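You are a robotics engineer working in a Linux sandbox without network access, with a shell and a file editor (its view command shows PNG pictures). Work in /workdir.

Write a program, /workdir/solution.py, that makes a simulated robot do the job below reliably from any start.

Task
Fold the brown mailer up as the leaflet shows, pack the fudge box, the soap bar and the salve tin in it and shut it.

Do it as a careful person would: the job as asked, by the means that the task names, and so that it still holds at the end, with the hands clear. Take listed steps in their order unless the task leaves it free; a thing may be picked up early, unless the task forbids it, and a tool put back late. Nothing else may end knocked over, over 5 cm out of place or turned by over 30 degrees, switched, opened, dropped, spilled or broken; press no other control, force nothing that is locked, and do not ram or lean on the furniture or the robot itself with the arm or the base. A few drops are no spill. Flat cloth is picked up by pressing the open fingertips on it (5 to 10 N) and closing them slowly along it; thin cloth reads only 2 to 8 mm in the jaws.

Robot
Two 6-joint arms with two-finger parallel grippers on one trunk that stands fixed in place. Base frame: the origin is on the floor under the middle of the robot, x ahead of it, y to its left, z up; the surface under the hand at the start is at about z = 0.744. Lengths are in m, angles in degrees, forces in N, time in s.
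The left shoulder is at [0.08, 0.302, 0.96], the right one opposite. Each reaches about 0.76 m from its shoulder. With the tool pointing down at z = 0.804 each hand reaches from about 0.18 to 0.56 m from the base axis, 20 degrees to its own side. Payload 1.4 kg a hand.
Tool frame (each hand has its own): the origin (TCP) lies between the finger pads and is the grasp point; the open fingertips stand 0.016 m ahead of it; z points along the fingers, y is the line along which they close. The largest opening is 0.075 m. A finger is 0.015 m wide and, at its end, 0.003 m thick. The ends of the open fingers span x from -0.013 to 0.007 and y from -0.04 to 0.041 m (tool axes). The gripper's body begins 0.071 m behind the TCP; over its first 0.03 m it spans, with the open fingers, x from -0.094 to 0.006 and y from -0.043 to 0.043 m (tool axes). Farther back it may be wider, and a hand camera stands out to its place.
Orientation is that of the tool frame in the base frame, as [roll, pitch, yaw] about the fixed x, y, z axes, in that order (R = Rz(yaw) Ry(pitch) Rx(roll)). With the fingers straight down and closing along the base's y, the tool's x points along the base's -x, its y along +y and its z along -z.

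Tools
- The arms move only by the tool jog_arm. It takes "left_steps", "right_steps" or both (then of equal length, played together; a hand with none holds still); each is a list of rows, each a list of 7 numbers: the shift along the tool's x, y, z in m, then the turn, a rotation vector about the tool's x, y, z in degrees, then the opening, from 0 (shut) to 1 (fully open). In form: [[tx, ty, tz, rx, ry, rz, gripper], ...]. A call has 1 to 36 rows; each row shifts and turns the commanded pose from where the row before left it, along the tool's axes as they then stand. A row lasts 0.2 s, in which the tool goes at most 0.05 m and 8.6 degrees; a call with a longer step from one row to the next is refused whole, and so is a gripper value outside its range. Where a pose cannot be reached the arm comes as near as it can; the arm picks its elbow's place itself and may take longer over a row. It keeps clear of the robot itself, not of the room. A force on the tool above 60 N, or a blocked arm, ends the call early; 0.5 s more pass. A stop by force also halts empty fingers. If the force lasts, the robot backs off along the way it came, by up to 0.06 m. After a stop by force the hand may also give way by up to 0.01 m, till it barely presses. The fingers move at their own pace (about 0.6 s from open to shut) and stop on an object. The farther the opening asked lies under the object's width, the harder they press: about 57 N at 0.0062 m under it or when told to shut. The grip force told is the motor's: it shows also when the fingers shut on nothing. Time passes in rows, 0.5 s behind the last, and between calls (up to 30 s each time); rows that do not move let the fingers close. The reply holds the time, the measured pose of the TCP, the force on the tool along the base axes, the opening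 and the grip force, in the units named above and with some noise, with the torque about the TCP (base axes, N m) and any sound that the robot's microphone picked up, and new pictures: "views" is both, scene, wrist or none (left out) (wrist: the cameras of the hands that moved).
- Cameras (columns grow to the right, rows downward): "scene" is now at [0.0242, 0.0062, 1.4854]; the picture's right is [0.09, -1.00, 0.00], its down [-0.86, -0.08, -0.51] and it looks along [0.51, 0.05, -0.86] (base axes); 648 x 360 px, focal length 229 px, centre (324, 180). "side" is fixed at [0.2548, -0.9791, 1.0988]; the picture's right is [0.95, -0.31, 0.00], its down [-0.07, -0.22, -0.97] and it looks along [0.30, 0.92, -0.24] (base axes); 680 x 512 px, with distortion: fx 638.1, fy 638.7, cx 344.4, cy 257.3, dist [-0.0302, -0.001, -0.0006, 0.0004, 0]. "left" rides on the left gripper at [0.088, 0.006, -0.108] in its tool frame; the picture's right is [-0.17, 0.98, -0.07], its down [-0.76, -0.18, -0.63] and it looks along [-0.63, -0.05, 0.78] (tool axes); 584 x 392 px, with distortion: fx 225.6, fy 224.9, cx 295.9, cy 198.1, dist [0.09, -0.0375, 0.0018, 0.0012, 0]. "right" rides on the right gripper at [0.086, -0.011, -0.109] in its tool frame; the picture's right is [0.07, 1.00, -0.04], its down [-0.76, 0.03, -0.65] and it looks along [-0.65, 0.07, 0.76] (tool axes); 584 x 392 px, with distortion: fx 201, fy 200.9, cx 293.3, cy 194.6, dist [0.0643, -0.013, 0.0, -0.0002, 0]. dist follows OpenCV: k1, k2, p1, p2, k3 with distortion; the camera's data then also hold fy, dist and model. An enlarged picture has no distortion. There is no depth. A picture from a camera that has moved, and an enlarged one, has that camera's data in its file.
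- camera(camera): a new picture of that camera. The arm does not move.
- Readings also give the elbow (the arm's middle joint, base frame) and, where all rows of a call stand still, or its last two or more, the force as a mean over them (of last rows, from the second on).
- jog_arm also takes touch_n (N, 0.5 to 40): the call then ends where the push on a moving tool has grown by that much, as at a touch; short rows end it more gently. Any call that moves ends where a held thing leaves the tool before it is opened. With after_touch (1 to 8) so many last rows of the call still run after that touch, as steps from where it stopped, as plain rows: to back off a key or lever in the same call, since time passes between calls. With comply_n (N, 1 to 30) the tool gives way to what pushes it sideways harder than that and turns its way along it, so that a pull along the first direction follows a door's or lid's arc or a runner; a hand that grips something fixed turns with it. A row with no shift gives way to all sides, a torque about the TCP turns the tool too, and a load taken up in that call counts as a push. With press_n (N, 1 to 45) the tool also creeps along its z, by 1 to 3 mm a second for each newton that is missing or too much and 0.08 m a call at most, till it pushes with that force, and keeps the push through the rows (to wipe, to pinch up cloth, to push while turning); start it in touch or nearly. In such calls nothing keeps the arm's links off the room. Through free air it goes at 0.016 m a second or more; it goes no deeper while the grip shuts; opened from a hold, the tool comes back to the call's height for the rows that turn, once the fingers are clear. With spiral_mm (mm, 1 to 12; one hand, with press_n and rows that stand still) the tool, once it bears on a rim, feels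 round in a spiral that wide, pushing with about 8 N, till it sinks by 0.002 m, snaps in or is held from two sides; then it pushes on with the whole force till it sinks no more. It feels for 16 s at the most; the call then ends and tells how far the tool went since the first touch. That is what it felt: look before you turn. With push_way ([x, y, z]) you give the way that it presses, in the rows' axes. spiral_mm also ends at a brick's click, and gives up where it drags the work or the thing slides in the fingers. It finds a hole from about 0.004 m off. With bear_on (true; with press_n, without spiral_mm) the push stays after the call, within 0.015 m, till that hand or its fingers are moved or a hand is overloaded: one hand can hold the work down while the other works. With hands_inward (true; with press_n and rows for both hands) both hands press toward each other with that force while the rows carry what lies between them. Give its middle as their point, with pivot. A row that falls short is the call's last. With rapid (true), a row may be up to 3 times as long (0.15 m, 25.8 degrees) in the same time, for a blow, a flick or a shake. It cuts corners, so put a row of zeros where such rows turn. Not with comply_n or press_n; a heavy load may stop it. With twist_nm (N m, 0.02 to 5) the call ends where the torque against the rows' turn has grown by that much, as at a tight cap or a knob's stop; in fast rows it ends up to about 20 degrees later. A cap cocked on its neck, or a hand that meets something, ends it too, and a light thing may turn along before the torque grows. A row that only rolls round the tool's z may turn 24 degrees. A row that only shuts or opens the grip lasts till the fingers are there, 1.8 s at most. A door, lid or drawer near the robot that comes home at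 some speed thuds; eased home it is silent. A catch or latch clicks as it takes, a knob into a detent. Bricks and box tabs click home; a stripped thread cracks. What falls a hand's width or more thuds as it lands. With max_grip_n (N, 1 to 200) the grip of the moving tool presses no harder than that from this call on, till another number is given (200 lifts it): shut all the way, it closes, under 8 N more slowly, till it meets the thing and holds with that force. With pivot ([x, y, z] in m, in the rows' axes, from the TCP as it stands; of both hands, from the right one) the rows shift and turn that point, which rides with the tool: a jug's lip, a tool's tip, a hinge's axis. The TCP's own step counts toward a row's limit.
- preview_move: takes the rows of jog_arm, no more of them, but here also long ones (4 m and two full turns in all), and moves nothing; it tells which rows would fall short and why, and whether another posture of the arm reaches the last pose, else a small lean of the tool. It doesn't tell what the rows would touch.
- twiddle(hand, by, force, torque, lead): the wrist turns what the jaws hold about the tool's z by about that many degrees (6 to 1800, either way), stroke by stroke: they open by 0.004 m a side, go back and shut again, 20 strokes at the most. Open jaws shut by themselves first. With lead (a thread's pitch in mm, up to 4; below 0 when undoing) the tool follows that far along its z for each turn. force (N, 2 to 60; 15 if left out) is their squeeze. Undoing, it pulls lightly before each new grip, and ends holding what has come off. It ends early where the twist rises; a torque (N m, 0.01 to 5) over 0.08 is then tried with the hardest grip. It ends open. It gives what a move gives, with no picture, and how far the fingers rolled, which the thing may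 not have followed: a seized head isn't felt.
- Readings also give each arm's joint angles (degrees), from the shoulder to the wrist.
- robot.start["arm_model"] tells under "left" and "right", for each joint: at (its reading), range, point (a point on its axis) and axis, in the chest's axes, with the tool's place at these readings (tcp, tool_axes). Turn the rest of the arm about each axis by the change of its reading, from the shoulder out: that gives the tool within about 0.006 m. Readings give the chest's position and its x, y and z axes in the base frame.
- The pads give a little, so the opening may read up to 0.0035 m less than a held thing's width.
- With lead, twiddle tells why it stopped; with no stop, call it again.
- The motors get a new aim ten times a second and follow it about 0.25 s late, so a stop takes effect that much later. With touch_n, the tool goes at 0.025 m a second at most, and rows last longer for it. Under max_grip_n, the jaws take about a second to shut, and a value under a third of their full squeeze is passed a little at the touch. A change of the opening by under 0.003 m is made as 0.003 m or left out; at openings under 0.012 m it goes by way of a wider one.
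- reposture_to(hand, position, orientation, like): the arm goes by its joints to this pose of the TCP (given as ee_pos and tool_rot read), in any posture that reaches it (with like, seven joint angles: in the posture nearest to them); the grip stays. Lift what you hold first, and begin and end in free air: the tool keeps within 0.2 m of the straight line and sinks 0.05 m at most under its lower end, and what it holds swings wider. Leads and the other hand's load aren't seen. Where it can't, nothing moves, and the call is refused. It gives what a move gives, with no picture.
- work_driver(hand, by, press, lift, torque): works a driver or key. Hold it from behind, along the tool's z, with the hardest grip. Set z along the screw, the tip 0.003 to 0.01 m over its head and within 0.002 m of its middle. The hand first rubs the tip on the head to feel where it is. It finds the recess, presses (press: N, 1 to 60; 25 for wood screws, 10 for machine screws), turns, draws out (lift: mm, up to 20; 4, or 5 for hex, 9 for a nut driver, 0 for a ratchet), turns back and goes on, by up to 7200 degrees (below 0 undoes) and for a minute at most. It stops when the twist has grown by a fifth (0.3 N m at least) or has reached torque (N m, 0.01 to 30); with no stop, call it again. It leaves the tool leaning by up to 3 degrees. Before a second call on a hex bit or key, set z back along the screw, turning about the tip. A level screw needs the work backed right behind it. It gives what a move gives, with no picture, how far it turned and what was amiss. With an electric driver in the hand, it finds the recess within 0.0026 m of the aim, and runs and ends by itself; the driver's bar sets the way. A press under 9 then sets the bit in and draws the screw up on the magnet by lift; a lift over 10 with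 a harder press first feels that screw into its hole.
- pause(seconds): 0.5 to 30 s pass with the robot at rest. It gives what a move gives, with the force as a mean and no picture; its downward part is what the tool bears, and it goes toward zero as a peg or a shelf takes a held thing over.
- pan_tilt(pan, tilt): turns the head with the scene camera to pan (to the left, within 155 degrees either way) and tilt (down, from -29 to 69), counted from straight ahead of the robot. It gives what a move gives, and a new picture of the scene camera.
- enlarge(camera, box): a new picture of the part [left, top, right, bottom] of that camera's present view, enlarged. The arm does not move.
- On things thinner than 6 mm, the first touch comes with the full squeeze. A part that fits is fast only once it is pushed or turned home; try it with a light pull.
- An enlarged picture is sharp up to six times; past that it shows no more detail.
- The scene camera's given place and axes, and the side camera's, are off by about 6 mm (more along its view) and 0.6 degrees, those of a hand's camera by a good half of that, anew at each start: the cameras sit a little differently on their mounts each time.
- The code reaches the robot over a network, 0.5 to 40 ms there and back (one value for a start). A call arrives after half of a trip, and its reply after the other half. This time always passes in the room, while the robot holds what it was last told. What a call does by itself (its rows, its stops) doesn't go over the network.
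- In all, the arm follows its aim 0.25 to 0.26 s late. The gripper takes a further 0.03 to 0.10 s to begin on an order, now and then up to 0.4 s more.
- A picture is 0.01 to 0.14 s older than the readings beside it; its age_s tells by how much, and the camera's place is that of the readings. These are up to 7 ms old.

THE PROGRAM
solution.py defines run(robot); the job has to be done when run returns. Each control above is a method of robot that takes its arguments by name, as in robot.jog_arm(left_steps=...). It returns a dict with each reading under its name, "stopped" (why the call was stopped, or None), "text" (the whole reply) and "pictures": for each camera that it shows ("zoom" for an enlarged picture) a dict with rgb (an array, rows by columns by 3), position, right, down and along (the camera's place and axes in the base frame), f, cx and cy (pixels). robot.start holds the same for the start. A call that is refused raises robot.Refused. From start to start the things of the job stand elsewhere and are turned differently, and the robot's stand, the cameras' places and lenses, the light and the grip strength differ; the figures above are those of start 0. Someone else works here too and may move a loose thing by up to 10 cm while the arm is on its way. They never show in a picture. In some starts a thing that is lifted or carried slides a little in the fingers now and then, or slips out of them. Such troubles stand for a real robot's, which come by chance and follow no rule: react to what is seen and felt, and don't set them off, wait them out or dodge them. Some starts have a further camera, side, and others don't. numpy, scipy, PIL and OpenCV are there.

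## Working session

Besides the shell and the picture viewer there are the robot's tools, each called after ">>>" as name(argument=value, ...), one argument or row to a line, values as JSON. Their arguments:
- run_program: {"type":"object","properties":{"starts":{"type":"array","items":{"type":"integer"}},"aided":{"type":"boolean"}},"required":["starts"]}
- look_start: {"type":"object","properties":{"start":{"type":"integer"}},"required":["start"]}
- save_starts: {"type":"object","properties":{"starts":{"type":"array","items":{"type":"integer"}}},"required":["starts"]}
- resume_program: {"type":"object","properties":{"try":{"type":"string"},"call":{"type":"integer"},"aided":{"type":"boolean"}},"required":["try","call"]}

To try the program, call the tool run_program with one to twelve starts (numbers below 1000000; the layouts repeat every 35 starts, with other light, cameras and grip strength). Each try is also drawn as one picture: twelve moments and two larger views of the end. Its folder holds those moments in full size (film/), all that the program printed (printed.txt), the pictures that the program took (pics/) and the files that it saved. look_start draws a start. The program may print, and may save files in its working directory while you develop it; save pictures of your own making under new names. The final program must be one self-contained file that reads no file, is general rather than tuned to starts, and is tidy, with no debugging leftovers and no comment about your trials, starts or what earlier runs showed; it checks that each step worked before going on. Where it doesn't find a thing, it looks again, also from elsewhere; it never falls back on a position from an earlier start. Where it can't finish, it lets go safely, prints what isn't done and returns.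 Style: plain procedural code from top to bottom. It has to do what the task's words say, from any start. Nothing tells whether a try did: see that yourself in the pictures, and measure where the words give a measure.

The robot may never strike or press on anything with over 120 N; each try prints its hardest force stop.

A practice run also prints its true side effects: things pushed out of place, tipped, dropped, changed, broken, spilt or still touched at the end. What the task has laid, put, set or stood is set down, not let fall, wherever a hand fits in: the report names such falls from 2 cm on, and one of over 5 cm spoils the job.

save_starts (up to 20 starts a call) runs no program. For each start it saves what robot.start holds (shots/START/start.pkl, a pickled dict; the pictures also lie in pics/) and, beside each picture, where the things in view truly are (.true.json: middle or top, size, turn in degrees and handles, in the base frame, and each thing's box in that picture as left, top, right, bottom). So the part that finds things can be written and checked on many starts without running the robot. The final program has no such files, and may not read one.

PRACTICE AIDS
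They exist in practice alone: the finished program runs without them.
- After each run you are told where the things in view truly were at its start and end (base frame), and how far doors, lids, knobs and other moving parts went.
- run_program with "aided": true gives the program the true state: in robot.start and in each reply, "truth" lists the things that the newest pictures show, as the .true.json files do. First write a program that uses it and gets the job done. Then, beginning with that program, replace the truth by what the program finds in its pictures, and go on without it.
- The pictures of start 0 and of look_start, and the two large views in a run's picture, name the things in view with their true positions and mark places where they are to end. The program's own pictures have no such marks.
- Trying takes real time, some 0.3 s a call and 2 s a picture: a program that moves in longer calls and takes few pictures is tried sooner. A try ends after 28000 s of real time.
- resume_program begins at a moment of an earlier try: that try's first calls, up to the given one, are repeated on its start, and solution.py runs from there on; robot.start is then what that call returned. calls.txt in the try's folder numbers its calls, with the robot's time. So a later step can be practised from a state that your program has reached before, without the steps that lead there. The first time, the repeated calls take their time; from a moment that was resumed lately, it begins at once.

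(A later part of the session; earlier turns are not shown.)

>>> resume_program(
  try="123_start77",
  call=240,
  aided=true,
)

```text
start 77: the program crashed; ended at 518 s after 122 calls; force stops 0; side effects: farm box front is still touched; picture: runs/130_start77/film.png
truly, at the start (base frame, m): brown mailer middle [0.43, -0.096, 0.749], turned 6.0 degrees; fudge box middle [0.646, 0.25, 0.758], turned -129.0 degrees; brown mailer inside top [0.429, -0.092, 0.751], turned 6.0 degrees; soap bar middle [0.499, 0.264, 0.758], turned -7.0 degrees; salve tin middle [0.378, -0.332, 0.757], turned 83.0 degrees; brown mailer left front ear middle [0.319, -0.199, 0.749], turned to -0.0 degrees (shut 90.0, open 0.0); brown mailer left lid wing middle [0.299, 0.073, 0.749], turned to 0.0 degrees (shut 90.0, open 0.0); brown mailer lid middle [0.41, 0.084, 0.749], turned to -0.0 degrees (shut 90.0, open 0.0); brown mailer left outer wall middle [0.3, -0.11, 0.749], turned to -0.0 degrees (shut 90.0, open 0.0); brown mailer front wall middle [0.44, -0.187, 0.749], turned to 0.0 degrees (shut 90.0, open 0.0); brown mailer tuck flap middle [0.4, 0.17, 0.749], turned to -0.0 degrees (shut 90.0, open 0.0); brown mailer left wall top middle [0.264, -0.114, 0.749], turned to 0.0 degrees (shut 90.0, open 0.0); brown mailer left back ear middle [0.299, -0.02, 0.749], turned to 0.0 degrees (shut 90.0, open 0.0); brown mailer left inner wall middle [0.229, -0.118, 0.749], turned to 0.0 degrees (shut 90.0, open 0.0); brown mailer back wall middle [0.42, -0.005, 0.749], turned to -0.0 degrees (shut 90.0, open 0.0); brown mailer right lid wing middle [0.52, 0.097, 0.749], turned to 0.0 degrees (shut 90.0, open 0.0)
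truly, at the end (base frame, m): brown mailer middle [0.413, 0.003, 0.749], turned -89.0 degrees; fudge box middle [0.431, 0.446, 0.758], turned -128.0 degrees; brown mailer inside top [0.417, 0.003, 0.751], turned -89.0 degrees; soap bar middle [0.557, 0.422, 0.758], turned -6.0 degrees; salve tin middle [0.378, -0.332, 0.757], turned 83.0 degrees; brown mailer left front ear middle [0.379, 0.098, 0.78], turned to 89.5 degrees (shut 90.0, open 0.0); brown mailer right inner wall middle [0.414, -0.102, 0.814], turned to 64.3 degrees (shut 90.0, open 0.0); brown mailer left inner wall middle [0.411, 0.095, 0.782], turned to 87.4 degrees (shut 90.0, open 0.0); brown mailer left wall top middle [0.411, 0.098, 0.814], turned to 92.0 degrees (shut 90.0, open 0.0); brown mailer front wall middle [0.354, 0.002, 0.781], turned to 90.9 degrees (shut 90.0, open 0.0); brown mailer left outer wall middle [0.411, 0.102, 0.782], turned to 89.6 degrees (shut 90.0, open 0.0); brown mailer right wall top middle [0.415, -0.134, 0.804], turned to 51.6 degrees (shut 90.0, open 0.0); brown mailer right front ear middle [0.382, -0.093, 0.78], turned to 88.8 degrees (shut 90.0, open 0.0); brown mailer right lid wing middle [0.481, -0.107, 0.872], turned to 0.1 degrees (shut 90.0, open 0.0); brown mailer right outer wall middle [0.414, -0.115, 0.775], turned to 51.9 degrees (shut 90.0, open 0.0); brown mailer left back ear middle [0.444, 0.099, 0.781], turned to 89.5 degrees (shut 90.0, open 0.0)
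truly, parts that move: brown mailer left front ear turns from 90 (shut) to 0 (open) degrees: -0 at the start, -0 to 92.2 on the way, 89.5 at the end; brown mailer left lid wing turns from 90 (shut) to 0 (open) degrees: 0 at the start, 0 to 0.2 on the way, 0.2 at the end; brown mailer lid turns from 90 (shut) to 0 (open) degrees: -0 at the start, -6.7 to -0 on the way, -6.7 at the end; brown mailer left outer wall turns from 90 (shut) to 0 (open) degrees: -0 at the start, -0 to 89.9 on the way, 89.6 at the end; brown mailer front wall turns from 90 (shut) to 0 (open) degrees: 0 at the start, 0 to 92.3 on the way, 90.9 at the end; brown mailer tuck flap turns from 90 (shut) to 0 (open) degrees: -0 at the start, -0 to 18.2 on the way, 18.2 at the end; brown mailer left wall top turns from 90 (shut) to 0 (open) degrees: 0 at the start, 0 to 92.1 on the way, 92 at the end; brown mailer left back ear turns from 90 (shut) to 0 (open) degrees: 0 at the start, 0 to 89.6 on the way, 89.5 at the end
=89 | err 0.8,0.0,-0.3 true lfe=92 rfe=89 rwt=0
260 44 43 left at [-214.7  -33.8   51.5] err [ 2.1 -2.8  0.8] F [ 5.5 -1.1 -3.6] gap 75.0 q [  6.  17. 125.  23.  66.  13.]
     lfe=92 lw=0 low=0 lwt=4 lbe=88 liw=12
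raise_side 269 t=412 moved 0,0,-0.2 low=88 lwt=22 liw=14 | err 0.4,-0.1,-0.4 true lfe=92 lwt=12 liw=25 rfe=89
273 -7,39 lag -5,8 g20 90 72 102 | 277 -6,21 lag -2,-1 g10 90 69 110 | 280 -4,9 lag -1,-0 g10 90 71 108 | 284 -8,21 lag -2,0 g12 90 69 110 | 285 NOTE ['heard: click, click'] None
287 -5,4 lag -1,4 g12 90 92 87 | release 295 t=441 moved 0,0,0.0  | err 0.2,-0.5,-0.0 true rfe=89 rwt=0
     lfe=90 lw=0 low=90 lwt=92 lbe=90 liw=87
slide 304 t=450 moved -2,-1,0.0 fw=91 | err -1.4,-0.6,-0.0 true rwt=0
309 44 54 right at [197.  -35.3  50.6] err [-19.9  -4.3  -0.1] F [-1.1 -2.2  0.3] gap 74.7 q [  9.  20. 124.  20.  62.  14.]
     rw=0 rbe=91 row=3 rwt=3 rfe=89 riw=3
raise_side 318 t=468 moved 0,0,0.0 row=88 rwt=20 riw=15 | err -0.5,-1.0,-0.5 true 
322 -13,42 lag 1,5 g20 89 98 63 | 326 -17,27 lag 3,-6 g20 90 85 80 | 329 -16,16 lag 5,-7 g19 90 80 88 | 333 -15,27 lag 1,-6 g17 90 76 92 | 336 -14,16 lag 5,-7 g17 90 75 94 | 340 -10,28 lag 1,-6 g13 90 70 104 | 343 -7,10 lag 3,-1 g10 90 69 109 | 347 -11,22 lag 1,-1 g12 90 69 109 | 350 -8,8 lag 2,-0 g12 90 69 109 | 352 NOTE ['stopped in row 7 (right hand): the held thing left the tool; the commanded pose is now the measured one'] stopped in row 7 (right hand): the held thing left the tool; the commanded pose is now the measured one
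357 -10,22 lag 1,-1 g12 90 69 109 | 360 -7,8 lag 2,-0 g12 90 70 109 | Traceback (most recent call last):
  File "<frozen runpy>", line 203, in _run_module_as_main
  File "<frozen runpy>", line 88, in _run_code
  File "solution.py", line 2, in run
    def run(robot): t_sides(robot,'123_start77/S_ears')
                    ~~~~~~~^^^^^^^^^^^^^^^^^^^^^^^^^^^^
  File "<string>", line 17, in t_sides
  File "/workdir/src/f_sides.py", line 148, in fold_sides
    latch_side(hand)
    ~~~~~~~~~~^^^^^^
  File "/workdir/src/f_sides.py", line 139, in latch_side
    require(state['clicks'] > before, f'the tabs of the {hand} wall did not click home')
    ~~~~~~~^^^^^^^^^^^^^^^^^^^^^^^^^^^^^^^^^^^^^^^^^^^^^^^^^^^^^^^^^^^^^^^^^^^^^^^^^^^^^
  File "/workdir/src/a_base.py", line 95, in require
    raise RuntimeError(trouble)
RuntimeError: the tabs of the right wall did not click home
```

```bash
cd /workdir && wc -l src/*.py && cat src/f_sides.py
```

```text
  303 src/a_base.py
  294 src/b_model.py
  145 src/b_observe.py
  145 src/c_items.py
  288 src/d_lay.py
  277 src/e_walls.py
  154 src/f_sides.py
   95 src/g_pack.py
  146 src/h_lid.py
   62 src/i_run.py
 1909 total


def slide(hand, goal):
    """The hand that grips the front wall brings the mailer to a pose, and bears down on it there."""
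    path = [stop(state[hand]['aim']['pose'])]
    if astray(goal) > 0.6:
        path += [stop(between(state['mailer'], goal, u) @ inverse(state['mailer']) @ path[0]['pose']) for u in (0.5, 1, 1)]
        state['mailer'] = goal
    move({hand: path + [dict(path[-1], force=-24 * Z)]}, speed=0.1, spin=30)
    observe({'front wall': 91})


def hold_front(hand):
    """Grip the front wall near one end, and hold it upright."""
    s = ACROSS[hand]
    upright = tool_at(on(s * 55, -58.5, 40), leaning(-s * 32, -1, (s, 0)))
    grip = pose(way(0, -0.05 * cos(state['folds']['front wall']), 0)) @ upright
    travel({hand: backed(grip, 55)}, floor=85, gap=30)
    move({hand: [stop(backed(grip, 8)), stop(grip), stop(upright, 12)]}, speed=0.1, max_grip_n=40)
    set_gap(hand, 0)
    slide(hand, box_place())


def release(hand):
    grip = state[hand]['aim']['pose']
    move({hand: [stop(grip)]})
    set_gap(hand, 30, max_grip_n=200)
    move({hand: [stop(backed(grip, 20)), stop(backed(grip, 70))]}, speed=0.15)
    stand_by(*HANDS)
    observe({})


def right_back_wall(hand):
    """Nudge the back wall upright, by a wing of the lid."""
    s, R, now = ACROSS[hand], from_side(hand, 0, 55, 0), state['folds']['back wall']

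    def at(angle, x=131):
        wing = panel_poses(state['mailer'], {**state['folds'], 'back wall': angle})['lid']
        return stop(tool_at(carry(wing, mm(s * x, 186, -6)), R))

    travel({hand: at(now - 11, 175)['pose']}, gap=0)
    work(hand, [at(a) for a in (now - 11, now - 2, 83, 85, 86.5, 87.5, 87.5, 87.5, 81)] + [at(79, 175)], speed=0.08)
    stand_by(hand)
    observe({'back wall': 87})


def set_ears(hand):
    """Fold in those ears of a side that stand out, the back one first, while the other hand holds the front wall."""
    for end, top in (('back', 152), ('front', 148)):
        name = f'{hand} {end} ear'
        near_leaflet = name == 'right back ear' and look_up('room', carry(box_place(), mm(240, 0, 0))) < 0.2
        place = box_place(0.38, -98) if near_leaflet else box_place()
        for more in (0, 4, 8):
            if state['folds'][name] < 84:
                if astray(place) > 1.5:
                    slide(OTHER[hand], place)
                fold_ear(hand, end, top + more)
                stand_by(hand)
                observe({name: 87, 'back wall': state['folds']['back wall']})
        require(state['folds'][name] > 79, f'the {name} does not stay in')


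def fold_ears():
    if astray(box_place()) > 8:
        shift_mailer('right', box_place(yaw=-70))
    for hand in ('right', 'left'):
        hold_front(OTHER[hand])
        set_ears(hand)
        release(OTHER[hand])


ROLL_AT, ROLL_PITCH = 20, 40     # where along a side wall the hand rolls it, and how far it leans off the lid


def raise_side(hand):
    s, name = ACROSS[hand], hand + ' outer wall'
    for _ in range(4):
        set_ears(hand)
        for _ in range(3):
            if state['folds']['back wall'] < 85:
                right_back_wall(hand)
        if sum(state['folds'][f'{hand} {part}'] for part in ('outer wall', 'wall top', 'inner wall')) < 12:
            lift_flap(hand, {'frame': crease_frame(hand + ' wall top', -31), 'reach': lambda a: 72.7, 'moment': 0.17}, 31,
                      lambda a: leaning(-s * np.clip(a, 6, 25), np.interp(a, (3, 31), (4, 15)), (0, -1)))
        else:
            travel({hand: tool_at(on(s * 255, ROLL_AT, 70), leaning(-s * 27, ROLL_PITCH, (0, -1)))}, floor=70)
        some(hand)
        scoop_flap(hand, {'name': name, 'frame': crease_frame(name, ROLL_AT), 'moment': 0.15, 'depth': 16,
                          'reach': lambda a: np.interp(a, (8, 26, 70, 100), (133, 121, 124, 128)),
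                          'tool': lambda a: leaning(-s * np.interp(a, (50, 100), (27, 20)), ROLL_PITCH, (0, -1))}, 100)
        place = state['mailer']
        observe({name: 88, hand + ' wall top': 15, hand + ' inner wall': 15})
        if state['folds'][name] > 60:
            state['mailer'] = place
            return
        let_go(hand)
        observe({joint: 75 * ('ear' in joint) for joint in JOINTS if hand in joint})
    require(False, f'the {name} does not come up')


def side_stop(hand, point, tilt, gap, force=(0, 0, 0), back=0):
    """The stop that puts the inner fingertip on a point, given in the frame of the side's floor crease."""
    frame, R = crease_frame(hand + ' outer wall', ROLL_AT), leaning(-ACROSS[hand] * tilt, ROLL_PITCH + 2, (0, -1))
    part = pad(R, -frame[:3, 0], gap + back)
    return stop(tool_at(carry(frame, mm(*point)), R, part), gap, frame[:3, :3] @ force, part)


def roll_side(hand):
    """One finger rolls the inner wall over the ears, close to its crease, while the other keeps the outer wall up."""
    path = [side_stop(hand, point, 20, 0, back=5) for point in ((20, 0, 96), (28, 0, 80), (8, 0, 86))]
    for fold in range(28, 161, 6):
        point = polar(65, 90) + polar(6.9, np.interp(fold, (30, 130), (102, 170))) + polar(20, 90 + fold, 1.5)
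        pull = np.interp(fold, (30, 70, 125, 160), (0, 0.2, 0.3, 0))
        path.append(side_stop(hand, point, np.interp(fold, (30, 120), (20, 0)),
                              np.interp(fold, (40, 70, 105, 130), (0, 46, 46, 6 - point[0])),
                              np.interp(fold, (20, 45, 120), (3, 6.5, 5)) * polar(pull, 90 + fold, -1),
                              np.interp(fold, (70, 110), (5, 0))))
    work(hand, path, wait=0.2)
    look(hand)


def latch_side(hand):
    """The fingers hold the double wall just shut, with the tabs over their slots, and the palm presses on its top."""
    def palm(gap, newtons=0, height=22, tilt=0):
        tip = on(ACROSS[hand] * (95 - (gap - 10) / 2), ROLL_AT + 9, height)
        return stop(tool_at(tip, leaning(ACROSS[hand] * tilt, 46, (0, -1))), gap, newtons * way(0, 0.06, -1), mm(6, 0, -71))

    before = state['clicks']
    work(hand, [palm(24, 1, 44), palm(27, 2, 32)])
    for gap, newtons, tilt in ((10, 26, 0), (12, 28, 0), (8.5, 30, 0), (11, 30, 3), (11, 32, -3)):
        if state['clicks'] < before + 2:
            work(hand, [palm(24, 1), palm(17), palm(17), dict(palm(17), gap=gap), palm(gap, tilt=tilt)], wait=0.6)
            look(hand)
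            work(hand, [palm(gap, 4, 17, tilt), palm(gap, newtons, 17, tilt)], wait=2)
            look(hand)
            work(hand, [palm(gap, 3, 17, tilt)])
    free = palm(26, 0, 26)
    work(hand, [free, free, stop(raised(backed(free['pose'], 40), 45))])
    require(state['clicks'] > before, f'the tabs of the {hand} wall did not click home')


def fold_sides():
    """Each side wall is raised, rolled over the ears and latched."""
    for hand in [hand for hand in HANDS if hand + ' wall top' not in state['locked']]:
        hold_front(OTHER[hand])
        raise_side(hand)
        roll_side(hand)
        latch_side(hand)
        state['locked'] += [name for name in JOINTS if hand in name and 'wing' not in name]
        state['folds'].update(dict.fromkeys(state['locked'], 90))
        release(OTHER[hand])
        some(hand)
    state['locked'] += ['front wall', 'back wall']
    state['folds'].update(dict.fromkeys(state['locked'], 90))
```

```bash
cd /workdir && cat src/a_base.py
```

```text
"""Fold the brown mailer, pack the fudge box, the soap bar and the salve tin in it, and shut it.

Poses are 4 x 4 matrices in metres. Places on the mailer are given in millimetres in its own frame: the origin
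lies on the table under the middle of its floor, y points to the lid and z up.
"""
import re

import cv2
import numpy as np
from scipy.optimize import least_squares
from scipy.spatial.transform import Rotation

X, Y, Z = np.eye(3)
HANDS = ('left', 'right')
SIDE = {'left': 1.0, 'right': -1.0}
OTHER = {'left': 'right', 'right': 'left'}
state = {}


# ---------------------------------------------------------------- geometry

def mm(*values):
    return np.array(values, float) / 1000


def unit(v):
    v = np.asarray(v, float)
    return v / np.linalg.norm(v, axis=-1, keepdims=True)


def sin(degrees):
    return np.sin(np.radians(degrees))


def cos(degrees):
    return np.cos(np.radians(degrees))


def wrap(degrees):
    return (degrees + 180) % 360 - 180


def heading(v):
    return np.degrees(np.arctan2(v[1], v[0]))


def turn(axis, degrees):
    return cv2.Rodrigues(unit(axis) * np.radians(degrees))[0]


def pose(place=(0, 0, 0), axes=np.eye(3)):
    T = np.eye(4)
    T[:3, :3], T[:3, 3] = axes, place
    return T


def nudge(v):
    """The pose made of a shift and a rotation vector."""
    return pose(v[:3], cv2.Rodrigues(np.array(v[3:], float))[0])


def inverse(T):
    return pose(-T[:3, :3].T @ T[:3, 3], T[:3, :3].T)


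def carry(T, points):
    return np.asarray(points, float) @ T[:3, :3].T + T[:3, 3]


def about(point, axis, degrees):
    R = turn(axis, degrees)
    return pose(point - R @ point, R)


def axes(z, x=None, y=None):
    """Axes with the given z, and x or y as near as may be to the given one."""
    z = unit(z)
    x = np.cross(y, z) if x is None else np.asarray(x, float)
    x = unit(x - z * (z @ x))
    return np.c_[x, np.cross(z, x), z]


def offset(A, B):
    """The shift and the rotation vector that lead from pose A to pose B."""
    return B[:3, 3] - A[:3, 3], Rotation.from_matrix(B[:3, :3] @ A[:3, :3].T).as_rotvec()


def between(A, B, share):
    shift, spin = offset(A, B)
    return pose(A[:3, 3] + share * shift, cv2.Rodrigues(share * spin)[0] @ A[:3, :3])


def require(condition, trouble):
    if not condition:
        raise RuntimeError(trouble)


# ---------------------------------------------------------------- the arms

LOWEST = np.array([-148, -88, 20, -88, 2, -118.0])
HIGHEST = np.array([173, 118, 175, 88, 178, 118.0])
STIFFNESS = np.array([80, 80, 80, 10, 10, 10.0])    # of the joints' servos, N m / rad
FLEX = 0.08                                         # what the links give, as a share of what the servos give
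STICTION = np.array([0.2, 0.4, 0.3, 0.27, 0.23, 0.24])
TIP = mm(-3, 0, 16)
HAND_CORNERS = mm(*[(x, s * y, z) for s in (-1, 1) for x, y, z in (
    (-10, 40, 16), (4, 40, 16), (-100, 45, -46), (-94, 48, -87), (6, 48, -57), (108, 25, -115), (80, 25, -92))])
SHUT_HAND_CORNERS = mm(*[(x, s * y, z) for s in (-1, 1) for x, y, z in ((-100, 27, -57), (-94, 48, -73), (6, 48, -73))])


def links(hand, q):
    """The frames of the six joints and of the tool."""
    s = SIDE[hand]
    T, frames = np.eye(4), []
    for place, axis, angle in (((0.06, 0.3 * s, 0.96), Z, -s * q[0]), ((0.02, 0, 0), Y, q[1]),
                               ((0, 0, 0.264), Y, q[2] - 90), ((0.245, 0, 0.06), Y, q[3] - 90),
                               ((0, 0, -0.074), X, s * (q[4] - 90)), ((0, 0, 0), Z, s * q[5]),
                               ((-0.044, 0, -0.1663), Y, 180)):
        T = T @ pose(place, turn(axis, angle))
        frames.append(T)
    return frames


def joint_angles(hand, T):
    """The joint angles of an ideal arm for a tool pose; a pose that is too far gives a straight elbow."""
    s = SIDE[hand]
    x, z = T[:3, 0], T[:3, 2]
    wrist = T[:3, 3] - 0.1663 * z - 0.044 * x - (0.06, 0.3 * s, 0.96)
    out = unit(wrist * (1, 1, 0))
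    across = np.cross(Z, out)
    link = unit(z - across * (across @ z))
    end = wrist - 0.074 * link - 0.02 * out
    upper, fore = 0.264, np.hypot(0.245, 0.06)
    bend = np.arccos(np.clip((end @ end - upper ** 2 - fore ** 2) / (2 * upper * fore), -1, 1))
    shoulder = np.arctan2(end @ out, end[2]) - np.arctan2(fore * np.sin(bend), upper + fore * np.cos(bend))
    elbow = bend + np.arctan2(0.06, 0.245)
    pitch = np.arctan2(link @ out, link[2]) - shoulder - elbow
    unrolled = np.cross(across, link)
    roll = -s * np.arctan2(np.cross(unrolled, x) @ z, unrolled @ x)
    return wrap(np.degrees([-s * np.arctan2(out[1], out[0]), shoulder, elbow, pitch,
                            np.pi / 2 + s * np.arcsin(across @ z), roll]))


def torques(hand, frames, point, force):
    """The joint torques that a force at a point on the hand makes."""
    s = SIDE[hand]
    spindles = [F[:3, :3] @ a for F, a in zip(frames, (-s * Z, Y, Y, Y, s * X, s * Z))]
    levers = [point - F[:3, 3] for F in frames[:6]]
    return (np.cross(levers, force) * spindles).sum(1)


def sag(hand, q):
    frames = links(hand, q)
    return FLEX * np.degrees(torques(hand, frames, carry(frames[5], mm(0, 0, -25)), -14 * Z) / STIFFNESS)


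def true_pose(hand, q, arm):
    """Where the tool is when the joints read q, given the arm's calibration."""
    return arm['base'] @ links(hand, q + arm['zeros'] + sag(hand, q))[-1]


def true_angles(hand, T):
    return joint_angles(hand, inverse(state[hand]['base']) @ T)


def leeway(hand, T):
    """The room that a tool pose leaves: degrees to the nearest joint limit, or mm to the robot's own stand."""
    q = true_angles(hand, T) - state[hand]['zeros']
    frames = links(hand, q)
    balls = np.r_[carry(frames[-1], mm((0, 0, 0), (88, 0, -108), (-44, 0, -75), (-44, 0, -166))), [frames[3][:3, 3]]]
    clear = 1000 * np.linalg.norm(np.maximum(balls[:, ::2] - (0.145, 0.92), 0), axis=1) - (35, 38, 62, 55, 35)
    return min((q - LOWEST).min(), (HIGHEST - q).min(), clear.min())


def read_pose(hand):
    reply = state['reply']
    return pose(reply[hand + '_ee_pos'], Rotation.from_euler('xyz', reply[hand + '_tool_rot'], True).as_matrix())


def tool_pose(hand):
    return true_pose(hand, joint_angles(hand, read_pose(hand)), state[hand])


def opening(hand):
    return state['reply'][hand + '_opening']


def tool_at(point, R, part=TIP):
    """The tool pose with axes R that puts a part of the hand on a point."""
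    return pose(point - R @ part, R)


# ---------------------------------------------------------------- moving

def call(name, **arguments):
    reply = getattr(state['robot'], name)(**arguments)
    if 'left_ee_pos' in reply:
        state['reply'] = reply
        state['clicks'] += sum(line.count('click') for line in reply['text'].splitlines() if line.startswith('heard'))
    return reply


def stop(T, gap=None, force=(0, 0, 0), part=TIP):
    """A point of a path: the tool pose, the opening in mm, and the force that a part of the hand exerts there."""
    return {'pose': T, 'gap': gap, 'force': np.array(force, float), 'part': part}


def next_row(hand, aim):
    """The jog row to an aim. It leads the soft joints by what their friction and the wanted force take."""
    arm = state[hand]
    q = true_angles(hand, aim['pose'])
    arm['lead'] = np.clip(arm['lead'] + 2 * (q - true_angles(hand, arm['aim']['pose'])), -STICTION, STICTION)
    frames = links(hand, q)
    load = torques(hand, frames, carry(frames[-1], aim['part']), aim['force'])
    q = q - arm['zeros'] - sag(hand, q) + arm['lead'] + (1 + FLEX) * np.degrees(load / STIFFNESS)
    order = links(hand, np.clip(q, LOWEST + 0.5, HIGHEST - 0.5))[-1]
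    shift, spin = offset(np.eye(4), inverse(arm['order']) @ order)
    arm['order'], arm['aim'] = order, aim
    return [float(v) for v in (*shift, *np.degrees(spin), np.clip(aim['gap'] / 75, 0, 1))]


def settle(hand):
    """Order an arm to stay where it is, so that the pose from which its next rows count is known."""
    for _ in range(4):
        reply = state['reply']
        state[hand].update(order=read_pose(hand), aim=stop(tool_pose(hand), 1000 * opening(hand)), lead=np.zeros(6))
        try:
            call('reposture_to', hand=hand, position=reply[hand + '_ee_pos'], orientation=reply[hand + '_tool_rot'],
                 like=reply[hand + '_joint angles'])
            return
        except state['robot'].Refused:
            away = [*read_pose(hand)[:3, :3].T @ mm(10, 10 * SIDE[hand], 10), 0, 0, 0, np.clip(opening(hand) / 0.075, 0, 1)]
            call('jog_arm', **{hand + '_steps': [[float(v) for v in away]]})


def move(paths, speed=0.2, spin=40, wait=0, **options):
    """Take one or both hands through their stops, in step. Returns False if the robot ended the move early."""
    aims = {hand: [state[hand]['aim']] for hand in paths}
    for hand, (aim,) in aims.items():
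        if not aim['force'].any():
            state[hand]['lead'] += 2 * (true_angles(hand, aim['pose']) - true_angles(hand, tool_pose(hand)))
    for i in range(max(len(path) for path in paths.values())):
        legs = {hand: (aims[hand][-1], path[min(i, len(path) - 1)]) for hand, path in paths.items()}
        seconds = 0.2
        for a, b in legs.values():
            far, wide = np.linalg.norm(offset(a['pose'], b['pose']), axis=1)
            seconds = max(seconds, far / speed, np.degrees(wide) / spin, np.linalg.norm(b['force'] - a['force']) / 30)
        count = int(np.ceil(seconds / 0.2 - 0.05))
        for hand, (a, b) in legs.items():
            gap = a['gap'] if b['gap'] is None else b['gap']
            for u in np.arange(1, count + 1) / count:
                aims[hand].append(stop(between(a['pose'], b['pose'], u), a['gap'] + u * (gap - a['gap']),
                                       a['force'] + u * (b['force'] - a['force']),
                                       a['part'] if a['force'].any() and not b['force'].any() else b['part']))
    aims = {hand: path[1:] + path[-1:] * round(wait / 0.2) for hand, path in aims.items()}
    while len(aims[next(iter(aims))]):
        rows = {hand + '_steps': [next_row(hand, aim) for aim in path[:36]] for hand, path in aims.items()}
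        steps = np.concatenate(list(rows.values()))
        rapid = np.linalg.norm(steps[:, :3], axis=1).max() > 0.049 or np.linalg.norm(steps[:, 3:6], axis=1).max() > 8.5
        reply = call('jog_arm', **rows, **options, **({'rapid': True} if rapid else {}))
        done = 36
        for hand in paths:
            if reply['stopped'] or hand + ' hand out of reach' in reply['text']:
                settle(hand)
        require(all(float(far) < 0.03 for far in re.findall(r'short by ([\d.]+) m', reply['text'])), 'an arm fell short')
        if reply['stopped']:
            flap_gave = re.search(r'row (\d+).*held thing left', reply['stopped'])
            require(flap_gave, 'an arm was stopped on its way')
            if state['carrying']:
                return False
            done = int(flap_gave.group(1))
        aims = {hand: path[done:] or path[-1:] * bool(reply['stopped']) for hand, path in aims.items()}
    return True


def set_gap(hand, gap, **options):
    """Open or shut a hand where it is, and wait till the fingers are there."""
    move({hand: [dict(state[hand]['aim'], gap=value) for value in (None, gap, gap)]}, **options)


def swing(hand, T, floor, gap=None, start=None):
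    """Stops along the joints' direct way to a pose, raised where the hand would come below a height."""
    start = state[hand]['aim']['pose'] if start is None else start
    a, b = true_angles(hand, start), true_angles(hand, T)
    path = []
    for u in np.linspace(0, 1, 2 + int(np.abs(b - a).max() / 14))[1:-1]:
        P = state[hand]['base'] @ links(hand, a + u * (b - a))[-1]
        path.append(stop(pose(Z * max(0, floor - carry(P, HAND_CORNERS)[:, 2].min())) @ P, gap))
    return path + [stop(T, gap)]


def park():
    """Both arms swing out of the scene camera's view."""
    move({hand: swing(hand, state[hand]['base'] @ links(hand, [-65, 5, 85, 75, 90, 0])[-1], 0.9, 75)
          for hand in HANDS}, speed=0.5, spin=100)


def take_over(robot):
    state.clear()
    state.update(robot=robot, reply=robot.start, carrying=None, clicks=0, goods={}, packed={}, locked=[])
    for hand in HANDS:
        state[hand] = {'base': np.eye(4), 'zeros': np.zeros(6), 'mount': np.eye(4)}
        settle(hand)
```

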